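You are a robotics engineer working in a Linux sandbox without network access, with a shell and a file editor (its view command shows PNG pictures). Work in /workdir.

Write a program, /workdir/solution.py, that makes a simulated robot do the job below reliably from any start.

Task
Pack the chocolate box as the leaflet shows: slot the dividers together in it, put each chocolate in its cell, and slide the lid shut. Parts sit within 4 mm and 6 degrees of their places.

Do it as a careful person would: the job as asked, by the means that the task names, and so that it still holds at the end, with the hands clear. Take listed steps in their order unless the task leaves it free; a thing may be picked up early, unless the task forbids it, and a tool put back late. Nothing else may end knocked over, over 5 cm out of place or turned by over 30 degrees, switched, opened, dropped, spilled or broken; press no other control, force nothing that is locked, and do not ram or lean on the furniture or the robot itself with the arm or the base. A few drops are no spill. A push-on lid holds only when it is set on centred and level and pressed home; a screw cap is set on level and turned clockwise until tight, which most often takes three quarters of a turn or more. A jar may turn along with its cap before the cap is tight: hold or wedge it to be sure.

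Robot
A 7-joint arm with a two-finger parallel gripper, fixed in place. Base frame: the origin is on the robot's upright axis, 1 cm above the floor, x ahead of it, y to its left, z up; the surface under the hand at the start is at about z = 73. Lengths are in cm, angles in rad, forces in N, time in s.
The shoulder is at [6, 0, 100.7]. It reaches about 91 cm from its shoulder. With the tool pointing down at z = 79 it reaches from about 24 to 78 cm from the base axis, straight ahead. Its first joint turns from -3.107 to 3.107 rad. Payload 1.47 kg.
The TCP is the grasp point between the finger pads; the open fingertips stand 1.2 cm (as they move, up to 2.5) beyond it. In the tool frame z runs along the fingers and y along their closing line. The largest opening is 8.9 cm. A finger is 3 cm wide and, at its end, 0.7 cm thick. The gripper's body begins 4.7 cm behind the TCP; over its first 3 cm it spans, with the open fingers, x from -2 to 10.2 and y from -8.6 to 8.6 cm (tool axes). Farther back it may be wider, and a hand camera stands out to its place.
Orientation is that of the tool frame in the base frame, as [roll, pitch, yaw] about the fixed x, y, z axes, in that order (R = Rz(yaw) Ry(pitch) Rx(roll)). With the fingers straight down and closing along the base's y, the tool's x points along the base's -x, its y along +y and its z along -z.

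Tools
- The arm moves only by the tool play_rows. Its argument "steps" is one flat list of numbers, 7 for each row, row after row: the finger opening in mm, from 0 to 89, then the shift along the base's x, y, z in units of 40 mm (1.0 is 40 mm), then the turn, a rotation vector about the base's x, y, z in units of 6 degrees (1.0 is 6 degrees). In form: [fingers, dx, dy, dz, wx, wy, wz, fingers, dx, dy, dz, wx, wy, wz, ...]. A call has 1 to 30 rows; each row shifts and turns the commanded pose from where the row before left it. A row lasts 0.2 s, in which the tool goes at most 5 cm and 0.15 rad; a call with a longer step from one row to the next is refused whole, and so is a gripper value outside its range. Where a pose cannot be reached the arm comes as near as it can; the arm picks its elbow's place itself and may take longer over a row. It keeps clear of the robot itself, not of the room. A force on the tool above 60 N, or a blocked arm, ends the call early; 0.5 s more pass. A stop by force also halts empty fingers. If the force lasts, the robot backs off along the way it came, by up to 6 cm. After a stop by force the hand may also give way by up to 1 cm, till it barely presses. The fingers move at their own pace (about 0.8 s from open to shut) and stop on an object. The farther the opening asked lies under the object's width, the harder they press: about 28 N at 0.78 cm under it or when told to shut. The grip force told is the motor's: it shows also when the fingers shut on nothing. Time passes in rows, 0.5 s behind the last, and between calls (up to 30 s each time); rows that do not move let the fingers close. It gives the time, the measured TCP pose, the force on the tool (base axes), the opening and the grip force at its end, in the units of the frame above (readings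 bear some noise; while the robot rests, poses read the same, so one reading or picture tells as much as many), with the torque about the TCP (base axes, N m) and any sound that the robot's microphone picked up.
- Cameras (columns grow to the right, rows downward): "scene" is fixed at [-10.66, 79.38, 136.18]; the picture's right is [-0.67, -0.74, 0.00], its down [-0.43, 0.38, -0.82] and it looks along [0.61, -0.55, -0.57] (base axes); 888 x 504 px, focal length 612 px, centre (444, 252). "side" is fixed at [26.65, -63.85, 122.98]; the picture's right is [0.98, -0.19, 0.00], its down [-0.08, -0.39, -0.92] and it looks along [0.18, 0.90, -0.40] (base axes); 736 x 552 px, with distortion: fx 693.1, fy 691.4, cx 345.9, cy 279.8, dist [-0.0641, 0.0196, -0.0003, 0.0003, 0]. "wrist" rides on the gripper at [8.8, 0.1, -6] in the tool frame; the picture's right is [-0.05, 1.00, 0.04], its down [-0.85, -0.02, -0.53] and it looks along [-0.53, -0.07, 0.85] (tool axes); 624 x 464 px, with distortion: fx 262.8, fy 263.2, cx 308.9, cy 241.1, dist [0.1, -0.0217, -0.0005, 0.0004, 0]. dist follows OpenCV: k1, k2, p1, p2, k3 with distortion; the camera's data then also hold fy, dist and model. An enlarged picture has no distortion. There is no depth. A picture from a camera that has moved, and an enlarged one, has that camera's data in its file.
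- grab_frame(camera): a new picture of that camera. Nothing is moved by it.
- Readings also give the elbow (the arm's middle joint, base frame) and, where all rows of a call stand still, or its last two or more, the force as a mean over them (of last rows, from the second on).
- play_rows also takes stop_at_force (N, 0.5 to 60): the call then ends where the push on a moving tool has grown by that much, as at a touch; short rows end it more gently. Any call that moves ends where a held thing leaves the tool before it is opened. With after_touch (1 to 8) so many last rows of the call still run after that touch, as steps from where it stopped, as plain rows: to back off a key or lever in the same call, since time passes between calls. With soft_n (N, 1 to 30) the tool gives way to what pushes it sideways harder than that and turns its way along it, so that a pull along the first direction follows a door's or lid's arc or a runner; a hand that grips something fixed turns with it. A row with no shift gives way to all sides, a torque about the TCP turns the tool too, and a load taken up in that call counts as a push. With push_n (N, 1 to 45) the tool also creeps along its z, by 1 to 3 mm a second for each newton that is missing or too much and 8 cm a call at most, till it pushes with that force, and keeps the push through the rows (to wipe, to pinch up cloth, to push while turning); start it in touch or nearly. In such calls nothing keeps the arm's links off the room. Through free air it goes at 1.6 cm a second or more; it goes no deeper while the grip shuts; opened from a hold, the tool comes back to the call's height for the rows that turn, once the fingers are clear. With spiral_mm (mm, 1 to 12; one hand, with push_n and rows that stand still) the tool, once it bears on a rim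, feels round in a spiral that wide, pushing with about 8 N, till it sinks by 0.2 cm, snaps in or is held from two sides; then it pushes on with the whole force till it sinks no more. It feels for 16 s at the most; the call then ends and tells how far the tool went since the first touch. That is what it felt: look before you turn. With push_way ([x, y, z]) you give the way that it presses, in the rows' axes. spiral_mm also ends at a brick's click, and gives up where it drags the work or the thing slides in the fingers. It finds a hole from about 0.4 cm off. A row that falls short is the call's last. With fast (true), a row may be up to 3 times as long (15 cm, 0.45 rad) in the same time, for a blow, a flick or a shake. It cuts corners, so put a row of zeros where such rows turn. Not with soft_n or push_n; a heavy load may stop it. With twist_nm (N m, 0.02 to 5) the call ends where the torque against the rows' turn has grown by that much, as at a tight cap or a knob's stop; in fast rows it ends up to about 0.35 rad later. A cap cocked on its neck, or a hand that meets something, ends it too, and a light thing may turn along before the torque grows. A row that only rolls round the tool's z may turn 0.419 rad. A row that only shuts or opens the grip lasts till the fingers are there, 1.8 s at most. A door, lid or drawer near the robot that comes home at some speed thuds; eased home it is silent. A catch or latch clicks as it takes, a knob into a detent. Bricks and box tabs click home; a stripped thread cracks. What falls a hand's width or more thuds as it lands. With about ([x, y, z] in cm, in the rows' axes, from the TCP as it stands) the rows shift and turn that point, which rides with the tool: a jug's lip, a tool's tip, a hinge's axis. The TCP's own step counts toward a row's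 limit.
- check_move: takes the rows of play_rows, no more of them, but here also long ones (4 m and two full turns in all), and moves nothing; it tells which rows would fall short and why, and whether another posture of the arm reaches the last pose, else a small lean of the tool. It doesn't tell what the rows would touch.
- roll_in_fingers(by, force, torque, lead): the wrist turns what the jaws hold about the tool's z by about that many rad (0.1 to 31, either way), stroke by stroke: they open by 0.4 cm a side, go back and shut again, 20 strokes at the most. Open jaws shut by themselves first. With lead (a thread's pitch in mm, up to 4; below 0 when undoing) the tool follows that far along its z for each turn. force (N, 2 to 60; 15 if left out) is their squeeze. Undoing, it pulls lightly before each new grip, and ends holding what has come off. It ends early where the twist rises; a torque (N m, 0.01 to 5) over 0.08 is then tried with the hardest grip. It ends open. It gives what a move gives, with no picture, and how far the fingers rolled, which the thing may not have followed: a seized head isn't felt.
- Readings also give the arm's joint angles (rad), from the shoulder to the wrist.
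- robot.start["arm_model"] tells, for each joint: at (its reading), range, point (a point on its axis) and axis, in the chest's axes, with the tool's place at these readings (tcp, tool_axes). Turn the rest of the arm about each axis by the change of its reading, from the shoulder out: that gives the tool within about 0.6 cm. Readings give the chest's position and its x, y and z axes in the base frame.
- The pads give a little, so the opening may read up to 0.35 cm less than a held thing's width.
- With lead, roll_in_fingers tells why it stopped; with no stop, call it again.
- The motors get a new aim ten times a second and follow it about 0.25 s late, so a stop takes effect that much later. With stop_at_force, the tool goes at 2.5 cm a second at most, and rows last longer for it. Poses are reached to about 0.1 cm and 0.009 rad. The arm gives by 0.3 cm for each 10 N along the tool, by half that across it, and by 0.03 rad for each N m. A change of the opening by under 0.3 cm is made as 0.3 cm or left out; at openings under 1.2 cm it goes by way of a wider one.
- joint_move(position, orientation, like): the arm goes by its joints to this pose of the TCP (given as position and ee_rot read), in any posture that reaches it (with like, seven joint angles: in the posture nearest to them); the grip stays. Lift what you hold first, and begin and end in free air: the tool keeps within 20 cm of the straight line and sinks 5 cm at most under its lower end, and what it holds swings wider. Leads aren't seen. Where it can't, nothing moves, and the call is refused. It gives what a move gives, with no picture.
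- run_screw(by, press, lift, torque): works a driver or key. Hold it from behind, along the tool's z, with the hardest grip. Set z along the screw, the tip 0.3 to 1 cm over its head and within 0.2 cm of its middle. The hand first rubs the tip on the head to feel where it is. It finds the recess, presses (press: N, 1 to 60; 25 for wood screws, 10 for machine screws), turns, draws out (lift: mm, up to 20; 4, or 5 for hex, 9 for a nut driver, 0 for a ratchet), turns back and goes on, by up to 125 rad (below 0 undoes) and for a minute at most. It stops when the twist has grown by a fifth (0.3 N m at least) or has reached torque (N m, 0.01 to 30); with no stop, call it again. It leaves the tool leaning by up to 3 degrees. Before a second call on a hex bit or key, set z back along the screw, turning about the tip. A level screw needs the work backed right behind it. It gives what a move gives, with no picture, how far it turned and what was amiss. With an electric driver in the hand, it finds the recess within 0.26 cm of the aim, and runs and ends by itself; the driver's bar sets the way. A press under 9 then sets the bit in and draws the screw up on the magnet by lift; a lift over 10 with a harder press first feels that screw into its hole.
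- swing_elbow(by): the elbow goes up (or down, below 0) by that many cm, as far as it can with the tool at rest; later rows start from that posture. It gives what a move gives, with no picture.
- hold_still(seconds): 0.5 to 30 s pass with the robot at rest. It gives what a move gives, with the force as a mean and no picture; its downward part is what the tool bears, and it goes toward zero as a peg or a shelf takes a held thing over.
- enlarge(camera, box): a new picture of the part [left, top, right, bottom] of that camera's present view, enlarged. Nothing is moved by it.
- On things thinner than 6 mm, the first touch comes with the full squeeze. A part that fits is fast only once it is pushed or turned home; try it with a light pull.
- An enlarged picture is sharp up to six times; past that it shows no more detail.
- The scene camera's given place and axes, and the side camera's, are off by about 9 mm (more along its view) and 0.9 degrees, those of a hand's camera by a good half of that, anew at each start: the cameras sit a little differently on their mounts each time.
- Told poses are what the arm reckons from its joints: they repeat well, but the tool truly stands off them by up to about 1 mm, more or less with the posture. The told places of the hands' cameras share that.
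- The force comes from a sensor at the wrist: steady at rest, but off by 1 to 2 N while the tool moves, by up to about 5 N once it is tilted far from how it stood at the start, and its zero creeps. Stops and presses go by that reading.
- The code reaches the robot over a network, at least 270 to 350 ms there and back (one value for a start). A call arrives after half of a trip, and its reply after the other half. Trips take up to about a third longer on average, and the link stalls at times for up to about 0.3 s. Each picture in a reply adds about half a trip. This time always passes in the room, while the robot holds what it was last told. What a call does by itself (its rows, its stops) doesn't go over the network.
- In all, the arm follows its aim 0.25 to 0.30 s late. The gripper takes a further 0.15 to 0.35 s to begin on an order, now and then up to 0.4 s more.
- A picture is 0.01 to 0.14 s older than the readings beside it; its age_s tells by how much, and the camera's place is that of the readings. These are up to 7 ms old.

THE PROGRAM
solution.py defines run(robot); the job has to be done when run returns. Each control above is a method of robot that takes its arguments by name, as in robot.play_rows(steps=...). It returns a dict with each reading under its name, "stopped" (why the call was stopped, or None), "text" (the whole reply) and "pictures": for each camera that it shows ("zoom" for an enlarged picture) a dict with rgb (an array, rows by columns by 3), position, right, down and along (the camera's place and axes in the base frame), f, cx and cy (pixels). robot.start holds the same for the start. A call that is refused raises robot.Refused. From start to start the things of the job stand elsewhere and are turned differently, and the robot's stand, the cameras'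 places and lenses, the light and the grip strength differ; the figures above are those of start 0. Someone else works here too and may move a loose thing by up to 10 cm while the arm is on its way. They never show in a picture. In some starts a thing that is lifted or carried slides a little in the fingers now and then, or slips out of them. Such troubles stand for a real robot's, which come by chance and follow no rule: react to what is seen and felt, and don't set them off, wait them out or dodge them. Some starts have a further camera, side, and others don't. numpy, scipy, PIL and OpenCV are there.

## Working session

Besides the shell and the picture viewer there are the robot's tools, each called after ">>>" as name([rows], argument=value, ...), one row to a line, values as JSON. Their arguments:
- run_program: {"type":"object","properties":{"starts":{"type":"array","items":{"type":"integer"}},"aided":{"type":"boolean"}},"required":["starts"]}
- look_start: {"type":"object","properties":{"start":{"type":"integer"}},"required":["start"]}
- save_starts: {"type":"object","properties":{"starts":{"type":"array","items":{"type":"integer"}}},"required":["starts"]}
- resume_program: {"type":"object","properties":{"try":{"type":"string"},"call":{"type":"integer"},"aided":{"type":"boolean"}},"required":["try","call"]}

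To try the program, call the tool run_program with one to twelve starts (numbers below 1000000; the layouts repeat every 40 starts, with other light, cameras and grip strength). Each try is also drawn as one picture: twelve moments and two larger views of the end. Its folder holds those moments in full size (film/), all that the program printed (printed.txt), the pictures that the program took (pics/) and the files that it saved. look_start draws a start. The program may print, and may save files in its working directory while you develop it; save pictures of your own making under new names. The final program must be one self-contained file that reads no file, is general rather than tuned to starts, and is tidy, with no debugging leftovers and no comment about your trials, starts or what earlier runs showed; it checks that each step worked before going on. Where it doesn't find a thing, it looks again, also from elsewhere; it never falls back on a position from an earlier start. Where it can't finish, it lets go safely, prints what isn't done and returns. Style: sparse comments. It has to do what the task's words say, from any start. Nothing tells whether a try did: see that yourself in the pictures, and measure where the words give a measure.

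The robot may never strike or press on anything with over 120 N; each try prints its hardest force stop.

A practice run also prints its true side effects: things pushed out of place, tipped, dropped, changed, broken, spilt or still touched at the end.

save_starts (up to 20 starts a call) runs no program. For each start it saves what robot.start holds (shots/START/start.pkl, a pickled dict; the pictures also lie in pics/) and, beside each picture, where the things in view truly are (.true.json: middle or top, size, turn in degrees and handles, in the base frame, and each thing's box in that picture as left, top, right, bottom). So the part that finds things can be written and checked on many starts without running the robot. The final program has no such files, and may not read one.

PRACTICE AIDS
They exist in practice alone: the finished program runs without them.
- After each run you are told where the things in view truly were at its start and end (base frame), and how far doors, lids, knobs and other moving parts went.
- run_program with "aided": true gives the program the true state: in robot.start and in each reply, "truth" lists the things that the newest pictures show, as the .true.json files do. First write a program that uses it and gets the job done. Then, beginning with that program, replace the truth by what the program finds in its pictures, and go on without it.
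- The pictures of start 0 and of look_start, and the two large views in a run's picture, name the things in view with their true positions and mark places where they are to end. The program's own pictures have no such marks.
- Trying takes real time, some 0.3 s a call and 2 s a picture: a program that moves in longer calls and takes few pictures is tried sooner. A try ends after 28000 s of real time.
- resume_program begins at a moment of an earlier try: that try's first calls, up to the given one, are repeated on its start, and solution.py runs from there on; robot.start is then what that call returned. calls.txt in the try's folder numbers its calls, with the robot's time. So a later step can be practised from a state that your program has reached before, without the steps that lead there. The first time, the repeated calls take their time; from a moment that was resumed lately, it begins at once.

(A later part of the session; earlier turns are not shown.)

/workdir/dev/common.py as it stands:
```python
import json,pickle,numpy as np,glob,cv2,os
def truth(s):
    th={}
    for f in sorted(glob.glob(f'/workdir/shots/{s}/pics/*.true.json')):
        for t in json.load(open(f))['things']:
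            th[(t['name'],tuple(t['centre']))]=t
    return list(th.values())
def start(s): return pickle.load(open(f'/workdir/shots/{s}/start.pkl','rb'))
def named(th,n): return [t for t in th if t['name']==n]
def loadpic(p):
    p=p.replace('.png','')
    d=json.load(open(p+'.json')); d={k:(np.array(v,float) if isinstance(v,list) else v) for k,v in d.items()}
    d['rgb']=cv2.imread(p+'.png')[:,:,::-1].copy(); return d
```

```bash
cd /workdir && sed -n 305,560p src/k_steps.py
```

```text
        self.stood = Pose(vec(0, self.width, -DIVIDER_THICK) / 2, turn(-X * 90 * DEG))
        self.obstacles = np.vstack([step.stock.obstacles(face), step.stock.block])
        self.holds = list(step.grips([1.2]))

    def fetch(self):
        options = self.scoops(self.face, self.obstacles) if self.face.y[2] > 0.6 else []
        if not options:
            options = self.scoops(self.lay_on_wall(), None)
        grip, pose, opening = cheapest(options, "the divider is out of reach")
        arm, start = self.arm, pose.moved(-1.7 * pose.z)
        self.bench.hover(start, opening)
        if arm.feel(start, 4.5) or arm.feel(pose, 4.5, 0.3):
            raise Trouble("the fingers met something on the way down")
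        arm.jaws(0)
        note('scoop', arm.opening, arm.reply['force'], arm.pose.p - pose.p, pose.tilt / DEG)
        upright = level(self.face.p + (self.width - 1.5) * Z, self.face.yaw)
        self.bench.source = min(upright @ grip, upright.reversed() @ grip, key=arm.effort), opening
        arm.play(arm.steps(arm.pose, arm.pose.moved(2.8 * Z - 0.8 * pose.z), 0.3))
        arm.rise(CARRY, 1.0)
        note('scooped', arm.opening)
        if arm.opening < 0.12:
            raise Slipped("the fingers did not get hold of the part")
        return grip.moved(0.3 * (opening - 1.3) * Z)

    def scoops(self, face, obstacles):
        """Grips on the faces in which the fingers come in aslant and the divider turns to follow them."""
        options = []
        for (cost, grip), skew in itertools.product(self.holds, range(-40, 41, 10)):
            pose = face @ self.stood @ Pose(-0.75 * Z, turn(X * skew * DEG)) @ grip.moved(0.75 * Z)
            opening = 1.3 + abs(skew) / 45
            if pose.z[2] < -0.6 and (obstacles is None or finger_room(pose, opening, obstacles) > 0):
                cost += self.arm.effort(pose.moved(2 * Z), self.bench.above(pose, CARRY))
                options.append((cost + abs(skew) / 10 + 12 * grip.tilt, (grip, pose, opening)))
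        return [option for option in options if math.isfinite(option[0])]

    def rests(self):
        """Places on the box's walls, with the top edge jutting out, and the costs of the new grip there."""
        box = self.bench.box
        walls = [(x, side * 5.05, (1 - side) * math.pi / 2) for x in (0, -4, 4) for side in (1, -1)]
        for x, y, yaw in walls + [(-9.5, 0, math.pi / 2)]:
            rest = level(self.step.scale * vec(x, y, BOX_TOP + DIVIDER_THICK), yaw)
            room = np.linalg.norm(flat(self.obstacles - (box @ rest)(9 * Y)), axis=1).min()
            cost = min((cost for cost, _ in self.scoops(box @ rest, None)), default=math.inf)
            yield cost + max(0, 6 - room) + abs(x) / 20, rest

    def edge_grips(self):
        """Grips across the divider's height, with the fingertips as level as the pads allow."""
        bench, rests, options = self.bench, list(self.rests()), []
        for x in np.arange(0.6 - self.half, self.half - 0.5, 0.7):
            for lean, grip in grips(vec(x, 0, -0.6), self.width):
                skew = np.clip(math.asin((self.face @ grip).y[2]) / DEG, -12, 12)
                pose = skewed(self.face @ grip, skew).moved(-abs(skew) / 40 * Z)
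                room = finger_room(pose.moved(0.3 * Z), self.width + 0.7, self.obstacles)
                if room > 0:
                    cost = (self.arm.effort(pose, bench.above(pose, HOVER)) + 12 * abs(pose.x[2])
                            + 0.3 * (lean + abs(x)) + 6 * max(0, 0.6 - room))
                    options += [(cost + more + self.arm.effort(bench.above(bench.box @ rest @ grip, CARRY)),
                                 (pose, skew, rest)) for more, rest in rests]
        return [option for option in options if math.isfinite(option[0])]

    def lay_on_wall(self):
        bench, arm = self.bench, self.arm
        options = [] if self.step.awkward else self.edge_grips()
        self.step.awkward = bool(options)  # until the grip has held
        if not options:
            self.free()
            raise Trouble("the divider had to be moved clear")
        pose, skew, rest = cheapest(options, "")
        bench.hover(pose, self.width + 0.7)
        bench.take(pose.moved(-0.5 * Z), self.width, self.width - 0.6,
                   short=1.2 + abs(skew) / 40 + 1.5 * abs(pose.x[2]))
        grip = self.face.inv() @ skewed(arm.pose, -skew)
        grip = grip.moved(-grip.p[1] * Y)
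        note('rest', rest.p, grip.p, skew)
        arm.rise(CARRY, 1.0)
        self.step.awkward = False
        bench.carry_to_box(rest @ grip)
        goal = bench.box @ rest @ grip
        arm.settle(bench.above(goal, HOVER), 0.06, self.half)
        arm.feel(goal.moved(-0.3 * Z), 3, 0.3)
        note('laid', arm.pose.p - goal.p, arm.reply['force'], arm.opening)
        bench.let_go(self.width + 0.7)
        self.step.stock.lost = (bench.box @ rest).p
        return bench.box @ rest

    def room(self, shift):
        """How good a place the divider would have, moved by this much: clear of things, yet near the box."""
        spots = self.face(lattice(vec(0, -0.7, 0.7) * self.half, (0,))) + shift
        clear = np.linalg.norm(flat(self.obstacles - spots[:, None]), axis=2).min(1)
        return np.minimum(clear, 4).mean() - 0.05 * norm(spots[0] - self.bench.box.p)

    def free(self):
        """Moves the divider to where there is more room: a flat one is drawn, any other pushed."""
        bench, arm, face = self.bench, self.arm, self.face
        if face.tilt < 0.2 and face.p[2] < arm.table + 1.2:
            shift = max(4 * toward(face.yaw + np.arange(8) * 45 * DEG), key=self.room)
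            roomy = np.linalg.norm(flat(self.obstacles - face.p - shift), axis=1).min() > 3
            return bench.drag(face(lattice(vec(0, -0.5, 0.5) * self.half, (0,))), shift, roomy * 50 * DEG)
        pose, shift = cheapest(self.pushes(), "the divider cannot be got at")
        bench.hover(pose, 0)
        arm.settle(bench.above(pose, HOVER), 0.07, 4)
        arm.feel(pose, 3)
        arm.feel(arm.pose.moved(shift), 8)
        note('pushed', shift, arm.pose.p - pose.p, arm.reply['stopped'])

    def pushes(self):
        """Pushes that topple a divider standing on its head, or else shift it along and off the block."""
        bench, face = self.bench, self.face
        high = face(math.copysign(self.width / 2, face.y[2]) * Y) - 0.5 * Z
        beneath = np.linalg.norm(flat(self.step.stock.block - face.p), axis=1) < 2.6
        on_block = beneath.sum() > 20 and abs(face.x[2]) < 0.07
        far = 12 if on_block else 5
        if on_block:
            high[2] = max(high[2] - 0.4, self.arm.table + BLOCK_TOP * bench.scale + 0.14)
        if face.y[2] < -0.7:
            pushes = [(high + x * face.x, -unit(flat(face.z)), 5) for x in (0, 1 - self.half, self.half - 1)]
        else:
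            pushes = [(high - side * self.half * face.x + y * flat(face.p - high), side * unit(flat(face.x)), far)
                      for side in (1, -1) for y in (0.3, 0, 1, 2)[:2 if on_block else 4]]
        for (spot, way, far), yaw in itertools.product(pushes, (90, -90, 0, 180)):
            passed = self.obstacles - np.arange(far + 1)[:, None, None] * way
            for lean, pose in grips(spot - 2.3 * way, 0, [heading(way) + yaw * DEG]):
                if lean < 1.1 and finger_room(pose, 0, passed).min() > 0:
                    effort = self.arm.effort(pose, pose.moved(far * way), bench.above(pose, HOVER))
                    yield effort + 2 * lean + (yaw % 180 == 0) - self.room((far - 1.5) * way), (pose, far * way)


class DividerStock(Stock):
    """The dividers that are not yet in their slots."""

    def __init__(self, bench):
        super().__init__(bench)
        self.across, self.standing, self.fallen, self.block = None, [], [], NO_LOAD

    def spots(self):
        bench = self.bench
        yield from self.places()
        for views in bench.surveys():
            known = [(bench.box.p, 13)] + [(spot, 13) for spot in (lid_spot(bench, views), sweets_spot(bench, views))
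                                           if spot is not None]
            yield from clutter(views, bench.box.p, bench.arm.table, known)[:2]

    def find(self, length):
        bench = self.bench
        bench.arm.asked = WIDE
        for spot in self.spots():
            if bench.arm.radius(spot) < 92 and self.look(spot, length):
                if spot is not self.lost:
                    self.spot = np.mean([pose.p for _, pose in self.standing + self.fallen], 0)
                self.across = self.standing[0][1].y if self.standing and not self.fallen else None
                return
        raise Trouble("no such divider is to be seen")

    def look(self, spot, length):
        """Tells whether there is such a divider; fallen ones are looked for once anything is amiss."""
        bench, table = self.bench, self.bench.arm.table
        across = toward(bench.arm.bearing(spot) + 0.9) if self.across is None else self.across
        radius = 18 if spot is self.lost else 14
        views = bench.eyes.look_twice(spot, radius, across=across)
        if self.across is None:
            views.append(bench.eyes.look_from(ring(spot, radius), 27, 0.3 * np.cross(across, Z)))
        found = dividers_in(views, spot, 16, table, bench.scale, [length, SHORT, SHORT, SHORT])
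        self.standing, self.fallen = [pair for pair in found if not bench.in_box(pair[1].p)], []
        if length not in dict(self.standing) or self.across is None and self.spot is not None:
            self.add_fallen(views, spot, 16)
        note('dividers', len(self.standing), [(n, f.p, f.y[2], f.x[2]) for n, f in self.fallen], level=2)
        return length in dict(self.standing + self.fallen)

    def add_fallen(self, views, spot, radius):
        bench = self.bench
        found = fallen_in(views, spot, radius, bench.arm.table, bench.scale)
        self.fallen = [(length, face) for length, face in found if face.y[2] < 0.92]
        for length, face in self.fallen:
            self.standing = [(size, pose) for size, pose in self.standing
                             if (abs(face.inv()(pose.p)) > (length / 2, 1.9, 0.8)).any()]
            for view in views:
                view.hide(around(face, bench.scale * vec(length, DIVIDER_HIGH) / 2, 0.35, -0.1))
        wood = woodwork(views, spot, bench.arm.table)
        self.block = wood[~bench.in_box(wood)]

    def examine(self, length, face):
        """The fallen divider as views from right across it show it."""
        eyes = self.bench.eyes
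        views = eyes.look_twice(face.p, 13, 22, unit(np.cross(Z, face.x)), 0.45)
        self.add_fallen(views + [eyes.look_from(ring(face.p, 13), 22)], face.p, 6)
        note('examined', [(n, f.p, f.y[2], f.x[2]) for n, f in self.fallen])
        return cheapest([(norm(pose.p - face.p), pose) for size, pose in self.fallen if size == length],
                        "the fallen divider cannot be made out")

    def obstacles(self, wanted):
        """Points on the box and on the other dividers."""
        outlines = [shape(length).at(pose, self.bench.scale)
                    for shape, found in ((divider_top, self.standing), (divider_face, self.fallen))
                    for length, pose in found if pose is not wanted]
        return np.vstack([outline.points for outline in outlines] + [self.bench.box_points()])


def sweets_spot(bench, views, kind=None):
    """The middle of the chocolates that the overview shows outside the box."""
    height = bench.arm.table + PLATTER * bench.scale
    found = [pair for view in views
             for pair in chocolates_in([view], view.on_level([view.centre * (1, 0.8)], height)[0], 34, bench.scale)]
    spots = np.array([pose.p for sort, pose in found if sort in ((kind,) if kind else ("red", "gold"))
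                      and not bench.in_box(pose.p, 1)]).reshape(-1, 3)
    if not len(spots):
        return None
    near = np.linalg.norm(spots[:, None] - spots, axis=2) < 18
    return spots[near[near.sum(1).argmax()]].mean(0)


def lid_spot(bench, views):
    height = bench.arm.table + 1.4
    lid, score = strongest(lid_in([view], view.on_level([view.centre * (1, 0.8)], height)[0], 34, bench.scale)
                           for view in views)
    return lid.p if score > 0.65 else None


class Platter(Stock):
    """The chocolates that are not yet in the box."""

    def __init__(self, bench):
        super().__init__(bench)
        self.level, self.vacated = bench.arm.table + PLATTER * bench.scale, []

    def in_box(self, point):
        return self.bench.in_box(point, 0.3)

    def spots(self, kind):
        yield from self.places()
        for views in self.bench.surveys():
            spot = sweets_spot(self.bench, views, None if self.spot is None else kind)
            if spot is not None:
                yield spot
            looked = [] if spot is None else [spot]
            for view in views:
                middle = view.on_level([view.centre * (1, 0.8)], self.level)[0]
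                for _, pose in tumbled_in([view], middle - 0.3 * Z, 34, self.bench.scale, self.in_box):
                    if all(norm(pose.p - other) > 11 for other in looked) and len(looked) < 5:
                        looked.append(pose.p)
                        yield pose.p

    def find(self, kind):
        """The chocolates at a place where one of this kind stands or any lies tipped over."""
        bench = self.bench
        bench.arm.asked = WIDE
        for spot in self.spots(kind):
            usual, spot = self.spot is None or spot is self.spot, flat(spot) + self.level * Z
            views = bench.eyes.look_twice(spot, 17, 29)
            found = [(sort, Pose(flat(pose.p) + self.level * Z) if -0.35 < pose.p[2] - self.level else pose)
                     for sort, pose in chocolates_in(views, spot, 18, bench.scale, 0.8) if not self.in_box(pose.p)]
            note('sweets', len(found), level=2)
            tipped = [] if usual and kind in dict(found) else self.tipped(views, spot)
            if tipped:
                return tipped + [pair for pair in found if all(norm(pair[1](Z) - pose(Z)) > 2 for _, pose in tipped)]
            if kind in dict(found):
                if usual or len(found) > 1:
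```

```bash
cd /workdir && sed -n 560,760p src/k_steps.py
```

```text
                if usual or len(found) > 1:
                    self.spot, self.lost = np.mean([pose.p for _, pose in found], 0), None
                return found
        raise Trouble(f"no {kind} chocolate is to be seen")

    def tipped(self, views, spot):
        bench = self.bench
        views = views + bench.eyes.look_twice(spot, 17, 29, toward(bench.arm.bearing(spot) + 0.6), 0.7)
        found = tumbled_in(views, spot - 0.2 * Z, 18, bench.scale, self.in_box)
        return [(kind, pose) for kind, pose in found
                if pose.z[2] < 0.9 and sum(view.shows(ring(pose(Z), 1.5)).all() for view in views) > 2]


class Chocolate(Step):
    """Takes a chocolate gently and lets it into its cell from just above the dividers."""

    tries = 9

    def __init__(self, bench, platter, index):
        super().__init__(bench, platter)
        self.kind, self.cell = bench.kinds[index], self.scale * CELLS[index]
        self.name = f"Chocolate {index + 1} ({self.kind})"
        self.width, self.still_needed, self.released = 2.8 * self.scale, bench.kinds[index:].count(self.kind), False
        self.loose, self.fetches, self.doubted, self.astray, self.nudges = self.width + 0.35, 0, 0 * Z, None, 0
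        along = np.arange(-9.5, 9.5, 0.12)
        walls = [lattice(along, (-4.6, 4.6, -5.1, 5.1), (3.3, 4, BOX_TOP)),
                 lattice((-9.05, -9.5), along, (3.3, 4, BOX_TOP)),
                 lattice((9.05, 9.5), along, (GROOVE,)),
                 lattice(along, (-0.15, 0.15), (3.3,)),
                 lattice(np.add.outer(SLOTS, (-0.15, 0.15)).ravel(), along, (3.3,)),
                 lattice(along[::4], along[::4], (2.9,))]
        walls = self.scale * np.vstack(walls) - self.cell
        self.walls = walls[np.linalg.norm(flat(walls), axis=1) < 3.8]

    def done(self):
        bench = self.bench
        for distance in (18, 24, 30):
            view = bench.look_at_box(flat(self.cell) / 20, distance + 2 * (self.attempt - self.nudges))
            cell = bench.box(self.cell)
            if view.shows(ring(cell + 1.5 * Z, 1.8)).all():
                break
        pose, score = fit_chocolate([view], self.kind, self.scale, Pose(cell))
        there = score > 0.6 and kind_at([view], pose, self.scale) == self.kind
        note(self.name, score, there, (pose.p - cell) @ self.bench.box.R, level=2 if there and norm(pose.p - cell) < 0.25 else 1)
        self.astray = bench.box.inv()(pose.p) - self.cell if there else None
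        return there and norm(self.astray) < 0.31 + 0.02 * self.nudges

    def act(self):
        if self.astray is not None:
            return self.centre()
        self.make_room()
        sweets = self.stock.find(self.kind)
        if sweets[0][1].z[2] < 0.9:
            return self.stand_up(*sweets[0], sweets)
        if self.released and [kind for kind, _ in sweets].count(self.kind) < self.still_needed:
            raise Trouble("the chocolate is not seen to sit right in its cell")
        self.insert(self.fetch(*self.choose(sweets)))

    def surface(self, kind, pose):
        return pose(self.scale * np.vstack([ring(height * Z, radius) for radius, height in CUP + PROFILES[kind]]))

    def obstacles(self, wanted, sweets):
        others = [self.surface(kind, pose) for kind, pose in sweets if pose is not wanted]
        return np.vstack(others + [self.bench.box_points()])

    def stand_up(self, kind, part, sweets):
        """Leans the hand over with a tipped chocolate, and sets it down as near upright as it can."""
        bench, arm, leans = self.bench, self.arm, (-22, -12, 0, 25, 40, 50)
        middle, obstacles = part(1.3 * self.scale * Z), self.obstacles(part, sweets)
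        places = [(0, spot + 1.6 * Z) for spot in self.stock.vacated] + [(12, middle + 0.3 * Z)]

        def holds(spot, lean):
            for yaw in heading(part.z) + np.arange(12) * 30 * DEG:
                pose = Pose(spot, pointing_down(yaw) @ turn(Y * lean * DEG))
                pose = pose @ Pose((lean / 100, 0, 0.45 - fingertip(self.width)))
                room = min(finger_room(pose, self.width + 0.6, obstacles), bench.hand_room(pose),
                           np.linalg.norm(obstacles - spot, axis=1).min() - 1.0)
                cost = arm.effort(pose.moved(0.5 * Z), bench.above(pose, CARRY)) + 0.1 * abs(arm.posture(pose)[2])
                yield cost + 4 * max(0, 1.2 - room) if room > 0 else math.inf, pose

        goals = [min(((price + cost, pose, spot[2] - 1.4) for price, spot in places
                      for cost, pose in holds(spot, lean)), key=lambda goal: goal[0]) for lean in leans]
        options = [(cost + more + math.acos(0.999 * (goal @ pick.inv() @ part).z[2]) / DEG / 3, (pick, goal, floor))
                   for lean in leans for cost, pick in holds(middle, lean) for more, goal, floor in goals]
        pick, goal, floor = cheapest(options, "the tipped chocolate cannot be got at")
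        note('stand up', kind, math.acos(part.z[2] * 0.999) / DEG, middle, pick.tilt / DEG, goal.tilt / DEG, goal.p, math.acos(0.999 * (goal @ pick.inv() @ part).z[2]) / DEG)
        width, self.stock.lost = min(self.width, np.ptp(self.surface(kind, part) @ pick.y)), middle
        bench.hover(pick, self.width + 0.6)
        bench.take(pick, width, width - 0.42, slack=0.45, short=0.7)
        goal = goal.moved((floor - self.surface(kind, goal @ arm.pose.inv() @ part)[:, 2].min()) * Z)
        arm.rise(CARRY, 1.0)
        arm.travel(bench.above(goal, CARRY), 2.5)
        arm.feel(goal, 4.5)
        bench.let_go(self.width + 0.6)
        self.stock.lost = goal(2 * Z)

    def drops(self, grip, inward=0.0):
        """Tool poses that hold the chocolate as low in its cell as the fingers can go, with their costs."""
        falls, options = np.arange(0.4, 4.6, 0.04), []
        for yaw in np.arange(8) * 45 * DEG:
            turned = level(-inward * np.sign(flat(self.cell)), yaw - heading(grip.y)) @ grip
            room = finger_room(turned, self.loose, self.walls - falls[:, None, None] * Z)
            fall = falls[room < 0.07].max() + 0.1
            pose = self.bench.box @ turned.moved(self.cell + fall * Z)
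            options.append((4 * fall + 15 * inward + self.arm.effort(pose, self.bench.above(pose, CARRY)), pose))
        return options

    def choose(self, sweets):
        """The chocolate and the grip; one near the fingers' edge lets them go down beside the box's walls."""
        holds, options = [], []
        height = max(0.9, GRIP_HEIGHTS[self.kind] - 0.15 * (self.fetches // 2))
        upright = grips(height * self.scale * Z, self.width, [0])
        for (lean, grip), offset in itertools.product(upright, (0, 0.95, -0.95, 1.05, -1.05)):
            grip = grip.moved(offset * grip.x)
            holds.append((1.5 * lean + 0.5 * abs(offset) + min(cost for cost, _ in self.drops(grip)), grip))
        for kind, part in sweets:
            if kind != self.kind:
                continue
            obstacles = np.vstack([self.obstacles(part, sweets), ring(part.p, 3.2, 40)])
            for (cost, grip), yaw in itertools.product(holds, np.arange(24) * 15 * DEG):
                pose = part @ level(0 * Z, yaw) @ grip
                room = finger_room(pose, self.width + 0.8, obstacles)
                if room > 0.05:
                    cost += self.arm.effort(pose, self.bench.above(pose, HOVER)) + 4 * max(0, 0.7 - room)
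                    options.append((cost + 0.1 * abs(self.arm.posture(pose)[2]), (part, part.inv() @ pose)))
        return cheapest(options, "no such chocolate can be gripped")

    def fetch(self, part, grip):
        bench = self.bench
        bench.hover(part @ grip, self.width + 0.8)
        view = self.eyes.look(ring(part(Z), 4))
        seen, score = fit_chocolate([view], self.kind, self.scale, part)
        note('hover', score, seen.p - part.p, grip.tilt / DEG, level=2)
        if score < 0.65:
            seen, refound, self.doubted = part, norm(part.p - self.doubted) < 0.4, part.p
            if not refound:
                self.stock.lost = part.p
                raise Trouble("the chocolate is not seen where it was")
        self.fetches += 1
        bench.take(seen @ grip, self.width, self.width - 0.46)
        grip = seen.inv() @ self.arm.pose
        self.stock.vacated.append(seen.p)
        self.arm.rise(CARRY, 1.0)
        return grip.moved(-grip.y * (grip.p @ grip.y))

    def insert(self, grip):
        bench, arm = self.bench, self.arm
        place = bench.box.inv() @ cheapest(self.drops(grip) + self.drops(grip, 0.08), "the cell is out of reach")
        bench.carry_to_box(place)
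        goal = bench.box @ place
        for ready in (bench.above(goal, BOX_TOP + 3.4), goal.moved(0.4 * Z)):
            if ready.p[2] > goal.p[2] and not arm.feel(ready, 4.5):
                arm.settle(ready, 0.06, 3)
        arm.feel(goal, 4.5, 0.3)
        note('drop', arm.pose.p - goal.p, arm.reply['stopped'], arm.reply['finger_force'], arm.reply['force'][2], (goal @ grip.inv()).p[2] - bench.box(self.cell)[2], (grip.inv().p)[0])
        self.released = True
        bench.let_go(self.loose)

    def centre(self):
        """Draws a chocolate that has bounced aside to the middle of its cell, lightly, under the shut fingertips."""
        bench, arm = self.bench, self.arm
        stroke = -self.astray * min(1.1 + 0.4 * self.nudges, 2)
        top = self.scale * PROFILES[self.kind][-1][1] * Z - stroke / 2
        passed = self.walls[self.walls[:, 2] > 2.5] - vec(0, 1)[:, None, None] * stroke
        poses = [(3 * lean - 4 * finger_room(grip, 0, passed).min(), bench.box @ grip.moved(self.cell))
                 for lean, grip in grips(top, 0, np.arange(8) * 45 * DEG)]
        pose = cheapest([(cost + arm.effort(pose), pose) for cost, pose in poses], "the cell is out of reach")
        self.nudges += 1
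        bench.hover(pose, 0)
        arm.line(pose.moved(1.2 * Z), 1.0)
        arm.settle(pose.moved(1.2 * Z), 0.06, 3)
        free = arm.weigh()
        for height in np.arange(0.25, -0.4, -0.1):
            arm.line(pose.moved(height * Z), 0.3)
            if arm.weigh() - free > 1.0:
                note('nudge', height, (arm.pose.p - pose.p)[2], arm.reply['force'][2] - free, pose.tilt / DEG)
                goal = arm.pose.moved(bench.box.R @ stroke)
                arm.play(arm.steps(arm.pose, goal, 0.15), push_n=2.5, push_way=[0, 0, -1])
                note('nudged', arm.pose.p - goal.p, arm.reply['force'], free)
                return


ENTRY = 1.3  # how deep the first stroke takes the lid's tip


class Lid(Step):
    """Takes the lid by its handle, feeds it into the grooves and pushes it shut."""

    name, tries = "The lid", 8

    def __init__(self, bench):
        super().__init__(bench)
        self.shut = Pose(self.scale * vec(BOX_WALL - BOX_HALF[0] + LID_HALF[0], 0, GROOVE + LID_THICK))
        self.mouth = (2 * BOX_HALF[0] - BOX_WALL) * self.scale
        self.handle = Pose(self.scale * flat(HANDLE))
        self.tips = lattice((-9,), (-4.5, 4.5))
        self.in_grooves, self.home, self.pushes, self.hidden = None, None, 0, False

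    def in_box(self, out, lift=0.0):
        """The lid's pose when it lacks this much of being shut."""
        return self.bench.box @ self.shut.moved(out * X + lift * Z)
```

```bash
cd /workdir && ls runs/064_start97 runs/064_start97/pics | head -120; cd dev; cat lib.py; cat r.sh; bash r.sh 064_start97 90 130
```

```text
runs/064_start97:
calls.pkl
calls.txt
film
film.png
looks.pkl
notes.txt
pics
printed.txt
solution.py

runs/064_start97/pics:
000_scene.json
000_scene.png
000_side.json
000_side.png
000_wrist.json
000_wrist.png
003_wrist.json
003_wrist.png
005_wrist.json
005_wrist.png
008_wrist.json
008_wrist.png
011_zoom.json
011_zoom.png
014_zoom.json
014_zoom.png
016_zoom.json
016_zoom.png
019_zoom.json
019_zoom.png
021_zoom.json
021_zoom.png
024_zoom.json
024_zoom.png
034_wrist.json
034_wrist.png
037_zoom.json
037_zoom.png
040_wrist.json
040_wrist.png
052_zoom.json
052_zoom.png
055_zoom.json
055_zoom.png
057_zoom.json
057_zoom.png
060_zoom.json
060_zoom.png
063_zoom.json
063_zoom.png
072_wrist.json
072_wrist.png
073_zoom.json
073_zoom.png
074_zoom.json
074_zoom.png
102_zoom.json
102_zoom.png
104_zoom.json
104_zoom.png
106_zoom.json
106_zoom.png
109_zoom.json
109_zoom.png
117_wrist.json
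117_wrist.png
118_zoom.json
118_zoom.png
119_zoom.json
119_zoom.png
126_zoom.json
126_zoom.png
128_zoom.json
128_zoom.png
131_zoom.json
131_zoom.png
134_zoom.json
134_zoom.png
137_zoom.json
137_zoom.png
139_zoom.json
139_zoom.png
141_zoom.json
141_zoom.png
144_zoom.json
144_zoom.png
152_wrist.json
152_wrist.png
153_zoom.json
153_zoom.png
154_zoom.json
154_zoom.png
157_wrist.json
157_wrist.png
158_zoom.json
158_zoom.png
159_zoom.json
159_zoom.png
179_zoom.json
179_zoom.png
181_zoom.json
181_zoom.png
184_zoom.json
184_zoom.png
186_zoom.json
186_zoom.png
195_wrist.json
195_wrist.png
196_zoom.json
196_zoom.png
197_zoom.json
197_zoom.png
217_zoom.json
217_zoom.png
219_zoom.json
219_zoom.png
221_zoom.json
221_zoom.png
import sys,glob,time
for f in sorted(glob.glob('/workdir/src/[a-y]_*.py')): exec(compile(open(f).read(),f,'exec'))
from common import *
def sheet(ims,nc,out='/workdir/viz/m.png'):
    rows=[]
    for i in range(0,len(ims),nc):
        H=max(m.shape[0] for m in ims[i:i+nc]); rows.append(np.hstack([np.pad(m,((0,H-m.shape[0]+3),(0,3),(0,0))) for m in ims[i:i+nc]]))
    W=max(r.shape[1] for r in rows); cv2.imwrite(out,np.vstack([np.pad(r,((0,0),(0,W-r.shape[1]),(0,0))) for r in rows]))
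def draw(v,pts=(),text='',w=480,crop=None):
    im=v.rgb[:,:,::-1].copy(); o=vec(0,0)
    if crop is not None:
        u=v.project(np.array(crop)); a=np.clip(u.min(0),0,v.size-9).astype(int); b=np.clip(u.max(0),a+8,v.size).astype(int); im=im[a[1]:b[1],a[0]:b[0]]; o=a
    k=w/max(im.shape[1],im.shape[0]); im=cv2.resize(im,None,fx=k,fy=k,interpolation=cv2.INTER_AREA if k<1 else cv2.INTER_CUBIC)
    for i,P in enumerate(pts):
        for u in (v.project(np.array(P).reshape(-1,3))-o+.5)*k-.5:
            if abs(u).max()<5000: cv2.circle(im,tuple(int(round(c*8)) for c in u),9,[(255,0,0),(0,0,255),(255,0,255),(255,255,0),(0,255,0)][i%5],-1,cv2.LINE_AA,3)
    cv2.putText(im,str(text),(3,14),0,.5,(0,0,255),1,cv2.LINE_AA); return im
def ortho(v,pose,xr,yr,ppc,text=''):
    xs=np.arange(xr[0],xr[1],1/ppc); ys=np.arange(yr[1],yr[0],-1/ppc)
    im=np.nan_to_num(v.sample(v.rgb.astype(np.float32),pose(xs[None,:,None]*X+ys[:,None,None]*Y)))[:,:,::-1].astype(np.uint8).copy()
    cv2.putText(im,str(text),(3,14),0,.5,(0,0,255),1,cv2.LINE_AA); return im
def logs():
    for f in ['/workdir/runs/010_start1/log.pkl']+sorted(glob.glob('/workdir/runs/011_*/log.pkl'),key=lambda f:int(f.split('start')[1].split('/')[0])):
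        s=int(f.split('start')[1].split('/')[0]); yield s,pickle.load(open(f,'rb'))
def views(log,tag,fix=Pose()): return [View(l['pic'],fix) for l in log if l['tag']==tag]
np.set_printoptions(suppress=True,linewidth=170,precision=3,legacy='1.25')
def cal(s):
    c=pickle.load(open('/workdir/dev/cal.pkl','rb'))[s]; return Pose(c[0],c[1]),Pose(c[2],c[3]),c[4]
class L: pass
def looks(pat,tag='',cam=None):
    for d in sorted(sum([glob.glob('/workdir/runs/%s*/looks.pkl'%p if 'start' not in p else '/workdir/runs/%s/looks.pkl'%p) for p in pat.split(',')],[])):
        d=d[:-10]; C=pickle.load(open(d+'/calls.pkl','rb')); K=pickle.load(open(d+'/looks.pkl','rb'))
        P=sorted([p for p in glob.glob(d+'/pics/*.png')],key=lambda p:int(os.path.basename(p).split('_')[0]))[-len(K):]
        for k,p in zip(K,P):
            if all(any(t in x for x in k['tags']) for t in tag.split('+')) and cam in (None,k['cam']):
                l=L(); l.__dict__.update(k); l.run=d.split('/')[-1]; l.path=p
                l.view=View(loadpic(p)).placed(Pose(*k['pose'])); l.view.hidden=cv2.imdecode(k['hidden'],0)
                l.box=k['box'] and Pose(*k['box']); l.tool=Pose(*k['tool']); l.truth=C[k['call']-1].get('truth',[]); yield l
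awk -v a=$2 -v b=$3 '{n=substr($1,2)+0; if (n>=a && n<=b) print}' /workdir/runs/$1/notes.txt | grep -v -E " at \[|aligned|${4:-zzzz}" | cut -c1-150
#93 box 1.00 [0.016 -0.017 -0.018]
#97 !! Short divider 1: the part slipped out of the fingers.
#101 box 0.98 [-0.04 0.009 0.006]
#101 Short divider 1 0.12 2.03 0.03
#108 dividers 0 []
#114 dividers 2 []
#114 grip [-2.02 0.000 1.34] 0.000 0 1.30
#116 hover 0.92
#119 took 0.28 0.27 18.50 [0.05 0.04 -0.014]
#123 box 1.00 [0.02 -0.012 -0.014]
#127 shown 0.25 0.66
#130 in hand 0.90 [0.004 0.08 -0.35] [0.000 0.06 0.005]
```

```bash
cd /workdir && cat src/g_dividers.py src/g_fallen.py src/j_job.py
```

```text
# ---------------------------------------------------------------- finding dividers
# A divider's frame lies in the middle of its top edge, with x along it and z up.

def divider_top(length, sides=True, ends=True):
    if length == LONG:
        stops = sorted([-LONG / 2, LONG / 2] + [x + side for x in SLOTS for side in (-0.28, 0.28)])
    else:
        stops = [0.08 - SHORT / 2, SHORT / 2 - 0.08]
    edges, half = [], DIVIDER_THICK / 2
    for start, end in zip(stops[::2], stops[1::2]):
        if sides:
            edges += [(vec(start + 0.1, half, 0), vec(end - 0.1, half, 0), -Y)]
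        if ends:
            edges += [(vec(x, 0, 0), vec(x, 0.1, 0), way) for x, way in ((start, X), (end, -X))]
    return Outline.of(mirrored(edges, Y), 0.4)


def divider_silhouette(length, scale, pose, view):
    half, axes = scale * vec(length, DIVIDER_THICK, DIVIDER_HIGH) / 2, np.eye(3)
    middle = pose.moved(-half[2] * pose.z)
    eye, edges = middle.inv()(view.pose.p), []
    for front, back in itertools.product([*axes, *-axes], repeat=2):
        if front @ back == 0 and front @ eye > abs(front) @ half and back @ eye <= abs(back) @ half:
            spot, along = (front + back) * half, np.cross(front, back)
            inward, reach = unit(np.cross(along, spot - eye)), along * np.maximum(half - 0.25, 0.1)
            edges.append((spot - reach, spot + reach, inward))
    return Outline.of(edges, 0.35, "tone").at(middle)


def fit_divider(views, length, scale, pose):
    """A standing divider's pose and support."""
    slack = 0.2, 0.2, 0.3, 0, 0.05, 0.03
    pose, _ = fit(divider_top(length, ends=False), scale, pose, views, slack, (0.25, 0.2, 0.15))
    pose, ends = fit(divider_top(length, sides=False), scale, pose, views, (1, 0, 0, 0, 0, 0), (0.8, 0.5, 0.3))
    pose, whole = fit(divider_top(length), scale, pose, views, slack, (0.2, 0.15, 0.1))
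    sightings = sum(view.shows(divider_top(length).at(pose, scale).points) for view in views)
    seen = np.mean(sightings > 0) ** 3 * min(1.0, 2.5 * np.mean(sightings > 1))
    return pose, seen * whole * (0.5 + 0.5 * ends) * min(1.0, 1.5 * shine(views, pose, length * scale))


def held_divider(close, afar, length, scale, part, pivot):
    """The pose of a divider that may have slid in its own plane or turned about the pivot."""
    def turned(degrees):
        pose = part @ Pose(pivot, turn(Y * degrees * DEG)) @ Pose(-pivot)
        shifts = lattice(np.arange(-8, 9) / 10, (0,), np.arange(-8, 10) / 10) @ pose.R.T
        strength = np.mean([edge_strength(view, divider_silhouette(length, scale, pose, view), shifts)
                            for view in afar], 0) - 0.05 * np.linalg.norm(shifts, axis=1) - abs(degrees) / 200
        return pose.moved(shifts[strength.argmax()]), strength.max()

    def scene(x):
        pose = guess.nudged(x)
        return ([(close, divider_top(length).at(pose, scale))]
                + [(view, outline.at(pose @ guess.inv())) for view, outline in zip(afar, outlines)])

    guess = strongest([(part, 0.3)] + [turned(degrees) for degrees in np.arange(-15, 16) * LONG / length if afar])[0]
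    outlines = [divider_silhouette(length, scale, guess, view) for view in afar]
    best = adjust(scene, (0.3, 0.1, 0.15, 0, 0.02, 0.01), (0.3, 0.2, 0.15, 0.1))
    return guess.nudged(best), max(support([pair]) for pair in scene(best))


def shine(views, pose, length):
    """How bright a divider's top edge is, against the brightest wood close by."""
    along = np.linspace(-0.47, 0.47, 24) * length
    shares = []
    for view in views:
        wood = view.sample(view.wood, pose(lattice(along, np.linspace(-1.5, 1.5, 21)))).reshape(24, 21)
        wood = wood[np.isfinite(wood[:, 10])]
        if len(wood) > 5:
            low, high = np.nanpercentile(wood, (10, 96))
            shares.append((np.percentile(wood[:, 10], 25) - low) / (high - low + 20))
    return min(shares, default=0.0)


def dividers_in(views, centre, radius, table, scale, lengths):
    """Pairs of length and pose of the dividers that stand within the radius."""
    plan, found = Plan(centre, radius, 0.12), []
    heights = table + scale * (DIVIDER_HIGH + vec(0, 0.6, 1.5))

    def taken(pose):
        return any((abs(other.inv()(pose.p)) < (size * scale / 2 + 2, 0.3, 9)).all() for size, other in found)

    for length in sorted(set(lengths), reverse=True):
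        yaws = np.arange(0, 180, 27 / length) * DEG
        fits = []
        for guess in plan.search(views, divider_top(length), scale, heights, yaws, 60, 0.3):
            if not taken(guess) and len(fits) < 6 * lengths.count(length) + 4:
                fits.append(fit_divider(views, length, scale, guess))
        for pose, score in sorted(fits, key=lambda pair: -pair[1]):
            wanted = sum(size == length for size, _ in found) < lengths.count(length)
            if DEBUG and not taken(pose): print('%.2f'%score,end='* ' if wanted and score>.5 else ' ')
            if wanted and score > 0.45 and not taken(pose):
                found.append((length, pose))
    return found


def wooden(view):
    r, g, _ = np.moveaxis(view.colour, 2, 0)
    warmth = (r - g) / (r + g + 20)
    return np.float32(warmth > np.median(warmth) + 0.05)


def woodwork(views, centre, table):
    """Points at the heights of the divider block at which no view shows the bare table."""
    plan = Plan(centre, 20, 0.3)
    points = np.vstack([plan.ground + (table + height) * Z for height in (0.6, 1.2)])
    return points[np.fmin.reduce([view.sample(wooden(view), points) for view in views]) > 0.5]


def clutter(views, centre, table, known):
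    """Places with many wooden edges, apart from the known ones, the busiest first."""
    plan, busy = Plan(centre, 55, 0.25), 0
    for view in views:
        edges = np.hypot(*np.gradient(view.wood))
        layer = wooden(view) * edges / (edges + 10)
        busy = np.maximum(busy, cv2.GaussianBlur(np.nan_to_num(plan.picture(view, layer, table + 2)), (0, 0), 12))
    for point, radius in known:
        busy[np.linalg.norm(plan.ground - flat(point), axis=2) < radius] = 0
    return [plan.ground[at] + (table + 3) * Z for at in plan.peaks(busy, 4, 12)]


# A face's frame lies in its middle, with z out of the divider and y towards the top edge.

def divider_face(length, width=DIVIDER_HIGH):
    x, y = length / 2, width / 2
    return Outline.of(mirrored([(vec(0.3 - x, y, 0), vec(x - 0.3, y, 0), -Y)], Y)
                      + 2 * mirrored([(vec(x, 0.3 - y, 0), vec(x, y - 0.3, 0), -X)], X))


def looks_like_face(views, face, length, scale):
    """Near 1 for evenly bright wood that stops at both ends and is dark at the notches."""
    def wood(points):
        return np.vstack([view.sample(view.wood, face(scale * points)) for view in views])

    def typical(values, rank=50):
        return float(np.nanpercentile(np.append(values, 0), rank))

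    def dip(spots):
        rows = wood(spots[:, None] + lattice(np.arange(-6, 7) / 10, (0,)))
        return typical(1 - rows[:, 4:9].min(1) / np.maximum(rows[:, [0, -1]].min(1), 20))

    notches = lattice(SLOTS, (0.4, 0.7, 1.0)) if length == LONG else lattice((0,), (-0.4, -0.7, -1.0))
    stations = [-length / 2 - 0.8, *np.linspace(0.6 - length / 2, length / 2 - 0.6, 4), length / 2 + 0.8]
    before, *inside, after = (typical(wood(lattice((x,), np.linspace(-1, 1, 5))), 78) for x in stations)
    bright = max(typical(wood(lattice(stations, np.linspace(-3, 3, 41))), 95), 20)
    lit = typical(wood(lattice(stations[1:-1], np.linspace(-1, 1, 5)))) / (0.3 + 0.5 * face.z[2])
    marks = ((dip(notches) - abs(dip(-notches))) / 0.12, min(min(inside) / 0.55, lit) / bright,
             0.8 + min(inside[0] - before, inside[-1] - after) / bright / 0.6,
             np.mean([view.shows(face.p) for view in views]))
    return np.prod(np.clip(marks, 0, 1) ** (1, 3, 1, 1))


def fallen_in(views, centre, radius, table, scale):
    """Pairs of length and face of the dividers that lie or lean within the radius."""
    plan, fits, found = Plan(centre, radius + 6, 0.3), [], []
    for length, roll in itertools.product((LONG, SHORT), (0, 0.6, 1.0)):
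        outline = divider_face(length, DIVIDER_HIGH * math.cos(roll))
        heights, yaws = table + np.arange(0.3, 5.2, 0.8), np.arange(0, 180, 50 / length) * DEG
        for guess in plan.search(views, outline, scale, heights, yaws, 8, 1.0):
            for angle in {roll, -roll}:
                pose, score = fit(divider_face(length), scale, guess @ Pose(R=turn(X * angle)), views,
                                  (1, 1, 1, 0.4, 0.2, 0.1), (0.9, 0.7, 0.5, 0.4, 0.25, 0.15, 0.1))
                fits += [(score * looks_like_face(views, face, length, scale), length, face)
                         for face in (pose, pose.reversed())]
    for score, length, face in sorted(fits, key=lambda row: -row[0] - row[1] / 30):
        taken = any((abs(other.inv()(face.p)) < (max(size, length) / 2, 1.1, 2.2 if size == length else 0.7)).all()
                    for size, other in found)
        if score > 0.55 and not taken:
            found.append((length, face))
            if DEBUG: face.score = score
    return found


# ---------------------------------------------------------------- the bench

def around(pose, half, margin, height=0.0):
    return pose(lattice((-half[0] - margin, half[0] + margin), (-half[1] - margin, half[1] + margin), (height,)))


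class Bench:
    """What is known of the work place, and the handling that all steps share."""

    def __init__(self, robot):
        self.arm = Arm(robot)
        self.eyes = Eyes(self.arm)
        scene = self.eyes.camera("scene")
        self.middle = self.arm.bearing(scene.on_level([scene.centre], self.arm.table)[0])
        self.overview, self.box, self.scale, self.kinds, self.source = [], None, 0.96, None, None
        self.watching, self.station = [], None

    def survey(self, shift=0.0, radius=62):
        """Looks down on the table from three high places."""
        arm, views = self.arm, []
        arm.asked = WIDE
        arm.lift_elbow(3)
        bearings = self.middle + (shift + vec(-30, 0, 30)) * DEG
        for bearing in bearings[::1 if arm.bearing(arm.pose.p) < bearings[1] else -1]:
            spot = flat(arm.shoulder) + radius * toward(bearing) + arm.table * Z
            with suppress(Trouble):
                views.append(self.eyes.look_from(ring(spot, 60), 50, off=22 * DEG))
        self.overview = views
        return views

    def surveys(self):
        """The overview at hand, then fresh ones from other places; the leaflet, once read, is left out."""
        for place in (None, (0, 62), (15, 48), (-35, 60), (35, 60)):
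            views = self.survey(*place) if place else self.overview
            for view in views if self.kinds else ():
                frame, span = self.arm.leaflet
                view.hide(frame(lattice(*span.T[:2])))
            if views:
                yield views

    def read_leaflet(self):
        arm, eyes = self.arm, self.eyes

        def charts(view):
            readings = (read_chart(view, *guess) for guess in chart_guesses(view, arm.table, arm.shoulder))
            return filter(None, readings)

        fixed = [eyes.camera(name) for name in eyes.fixed]
        for view in itertools.chain(fixed, itertools.chain.from_iterable(self.surveys())):
            for pose, size, _ in charts(view):
                arm.leaflet = pose, size * SHEET_SPAN
                close = eyes.look_from(ring(pose.p, 20), 46, -0.45 * toward(arm.bearing(pose.p)), off=8 * DEG)
                for pose, size, self.kinds in charts(close):
                    arm.leaflet = pose, size * SHEET_SPAN
                    return
        raise Trouble("the leaflet's chart cannot be read")

    def measure_box(self):
        """Finds the box, and by it the kit's scale, the table's height and the wrist camera's place."""
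        arm, eyes = self.arm, self.eyes
        for overview in self.surveys():
            fits = [box_in([view], arm.table, view.on_level([view.centre], arm.table)[0], 36, self.scale, 2.0)
                    for view in overview]
            box, score = strongest(fits)
            if score < 0.45:
                continue
            box = level(flat(box.p) + arm.table * Z, box.yaw)
            corners, bearing = around(box, BOX_HALF, 2, 3), arm.bearing(box.p)
            views = [eyes.look_from(corners, distance, turn(Z * bearing) @ slant, bearing + yaw)
                     for distance, slant, yaw in ((36, 0 * Z, -1.2), (17, -0.45 * Y, -0.5), (16, 0.4 * X, 0),
                                                  (30, 0.45 * Y, 0.5), (20, 0 * Z, 1.3))]
            _, box, scale, score = strongest(calibrate(views + overview, pose, self.scale, 1.5)
                                             for pose in (box, box.reversed()))
            note('calibration', score, scale * 19.6, box.p, box.yaw / DEG, _.p)
            if score > 0.6:
                correction, self.box, self.scale, _ = calibrate(views + overview, self.touched(box, scale), scale, 0.02)
                note('recalibration', _, self.scale * 19.6, self.box.p, correction.p)
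                arm.table, eyes.correction["wrist"] = self.box.p[2], correction
                self.overview = [view.placed(view.pose @ correction) for view in overview]
                return
        raise Trouble("the box cannot be found")

    def touched(self, box, scale):
        """The box's pose with its height set right by a touch on its floor."""
        arm = self.arm
        poses = [box @ Pose(spot + fingertip(1.9) * Z, pointing_down(yaw)) for yaw in np.arange(4) * math.pi / 2
                 for spot in scale * lattice((-5, 0, 5), (0,), (BOX_FLOOR,))]
        with suppress(Trouble):
            pose = cheapest([(arm.effort(pose) + 0.1 * pose.gap(arm.pose)[1], pose) for pose in poses], "")
            self.hover(pose, 1.9)
            if not arm.feel(pose.moved(0.6 * Z)):
                free = arm.weigh()
                arm.feel(pose.moved(-0.3 * Z), 25, 0.3)
                if arm.weigh() - free > 1.5:
                    note('touch', arm.pose.p - pose.p, arm.reply['force'][2] - free)
                    return box.moved((arm.pose.p - pose.p) * Z)
        return box

    def track_box(self, view, outline=BOX_RIM, enough=0.62):
        """Updates the box's place from a view; False if it is not where it was."""
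        fits = [fit(outline, self.scale, self.box.moved(x * self.box.x), [view], (0.5, 0.5, 0.1, 0, 0, 0.04))
                for x in (0, -0.7, 0.7, -1.4, -2.1, -2.8)]
        box, score = strongest(fits) if strongest(fits)[1] > fits[0][1] + 0.12 else fits[0]
        note('box', score, box.p - self.box.p, level=2)
        if score > enough:
            self.box = box
        return score > enough

    def look_at_box(self, slant=0 * Z, distance=20, beyond=0.0):
        """A close view of the box, which is searched for if it has been moved."""
        for attempt in range(3):
            corners = around(self.box.moved(beyond / 2 * self.box.x), BOX_HALF + beyond / 2 * X, 1, 3)
            bearing = self.arm.bearing(self.box.p)
            yaw = bearing + (wrap(heading(self.box.y) - bearing, math.pi) if beyond else 0)
            view = self.eyes.look_from(corners, distance, self.box.R @ slant, yaw, (22 if beyond else 18) * DEG)
            if self.track_box(view, BOX_SIDES, 0.7 - 0.1 * attempt) if beyond else self.track_box(view):
                return view
            wide = self.eyes.look_from(ring(self.box.p, 24), 36 + 6 * attempt)
            box, score = box_in([wide], self.arm.table, self.box.p, 14 + 6 * attempt, self.scale)
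            note('box searched', score, box.p - self.box.p)
            if score > 0.5:
                self.box = box if box.x @ self.box.x > 0 else box.reversed()
        raise Trouble("the box has gone out of sight")

    def afar(self, name, beyond):
        return self.eyes.look(around(self.box.moved(beyond / 2 * self.box.x), BOX_HALF + beyond / 2 * X, 4, 4), name)

    def from_afar(self, beyond=0.0):
        """Views by those fixed cameras that see the box well enough to have their places corrected by it."""
        eyes, views, self.watching = self.eyes, [], []
        for name in eyes.fixed:
            view = self.afar(name, beyond)
            pose, score = aligned(view, self.box, self.scale)
            note('aligned', name, score, view.pose.inv()(pose.p), level=2)
            if score > 0.65:
                eyes.correction[name] = eyes.correction[name] @ view.pose.inv() @ pose
                views.append(view.placed(pose))
                self.watching.append(name)
        return views

    def shoved(self):
        """How far the box has given way along its length, as long as a fixed camera sees its ends."""
        before, fits = self.box, [(self.box, 0)]
        for view in [self.afar(name, 10) for name in self.watching]:
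            for back in np.arange(-3, 3.6, 0.35):
                box, score = fit(BOX_RIM, self.scale, before.moved(-back * before.x), [view], (0.5, 0.5, 0, 0, 0, 0.05))
                fits.append((box, min(score, 0.1 + support([(view, BOX_ENDS.at(box, self.scale))]))))
        box, score = strongest(fits)
        note('shoved', score, before.inv()(box.p), wrap(box.yaw - before.yaw) / DEG)
        if score > 0.55:
            self.box = box
        else:
            self.watching = []
        return max(0.0, (before.p - self.box.p) @ before.x)

    def in_box(self, points, margin=0.0):
        return (abs(self.box.inv()(points)) < BOX_HALF + margin)[..., :2].all(-1)

    def box_points(self):
        return BOX_RIM.at(self.box, self.scale).points

    def hand_room(self, pose):
        """The distance of the hand's body from the box."""
        gaps = np.linalg.norm(pose(HAND[2:, :3]) - self.box_points()[:, None], axis=2)
        return (gaps - HAND[2:, 3]).min()

    def hover(self, pose, opening):
        """Brings the empty hand over a grip."""
        arm = self.arm
        arm.rise(CARRY)
        arm.asked = opening
        arm.travel(self.above(pose, HOVER))

    def carry_to_box(self, place, height=None):
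        """Brings the hand over a pose given in the box's frame, and follows the box if it has been moved."""
        def view():
            pose = self.box @ place
            if norm(flat(pose.p - self.arm.pose.p)) > 1:
                self.arm.travel(self.above(pose, CARRY), 3.0)
            if height:
                self.arm.line(pose.moved(height * Z))
            return self.eyes.look()

        seen = view()
        if not self.track_box(seen):
            self.look_at_box()
            seen = view()
            self.track_box(seen)
        return seen

    def above(self, pose, height):
        return pose.moved((self.arm.table + height - pose.p[2]) * Z)

    def take(self, pose, width, closed=0.0, slack=0.35, short=0.3):
        """Goes down from over the grip, shuts the fingers and checks what is between them."""
        arm, opening = self.arm, self.arm.asked
        arm.settle(self.above(pose, arm.pose.p[2] - arm.table), 0.07, 4)
        if arm.feel(pose, 4.5) and arm.pose.p[2] > pose.p[2] + short:
            raise Trouble("the fingers met something on the way down")
        self.source = arm.pose, opening
        arm.jaws(closed)
        note('took', arm.opening, width, arm.reply['finger_force'], arm.pose.p - pose.p, level=2)
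        if abs(arm.opening - width) > slack or arm.reply["finger_force"] < 1.2:
            raise Trouble("the fingers did not get hold of the part")

    def drag(self, spots, shift, angle=0.0):
        """Draws and turns a flat part under the shut fingertips, set on one of the spots."""
        arm = self.arm
        yaws = arm.bearing(spots[0]) + np.arange(-2, 2) * 45 * DEG
        poses = [(lean + 0.2 * norm(spot - spots[0]), pose) for spot in spots for lean, pose in grips(spot, 0, yaws)]
        pose = cheapest([(cost + arm.effort(pose, self.above(pose, HOVER)) + 0.1 * abs(arm.posture(pose)[2]), pose)
                         for cost, pose in poses if finger_room(pose, 0, self.box_points()) > 0.1],
                        "the part is out of reach")
        self.hover(pose, 0)
        arm.feel(pose.moved(-1.5 * Z), 3)
        goal = min((Pose(arm.pose.p + shift, turn(Z * by) @ arm.pose.R) for by in (angle, -angle)), key=arm.effort)
        arm.play(arm.steps(arm.pose, goal, 0.5), push_n=4, push_way=[0, 0, -1])
        note('dragged', shift, arm.reply['force'], arm.reply['stopped'])

    def let_go(self, opening):
        self.source, self.arm.load = None, NO_LOAD
        with suppress(Slipped):
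            self.arm.jaws(opening)

    def put_back(self):
        """Returns what the fingers hold to where it came from and lifts the hand."""
        arm = self.arm
        if self.source:
            pose, opening = self.source
            try:
                if arm.pose.gap(pose)[0] > 0.5:
                    arm.rise(CARRY, 1.0)
                    arm.travel(self.above(pose, CARRY), 2.5)
                    arm.settle(self.above(pose, HOVER))
                    arm.feel(pose)
            except Trouble as trouble:
                print(f"While putting a part back: {trouble}.")
            self.let_go(opening)
        arm.rise(CARRY)
```

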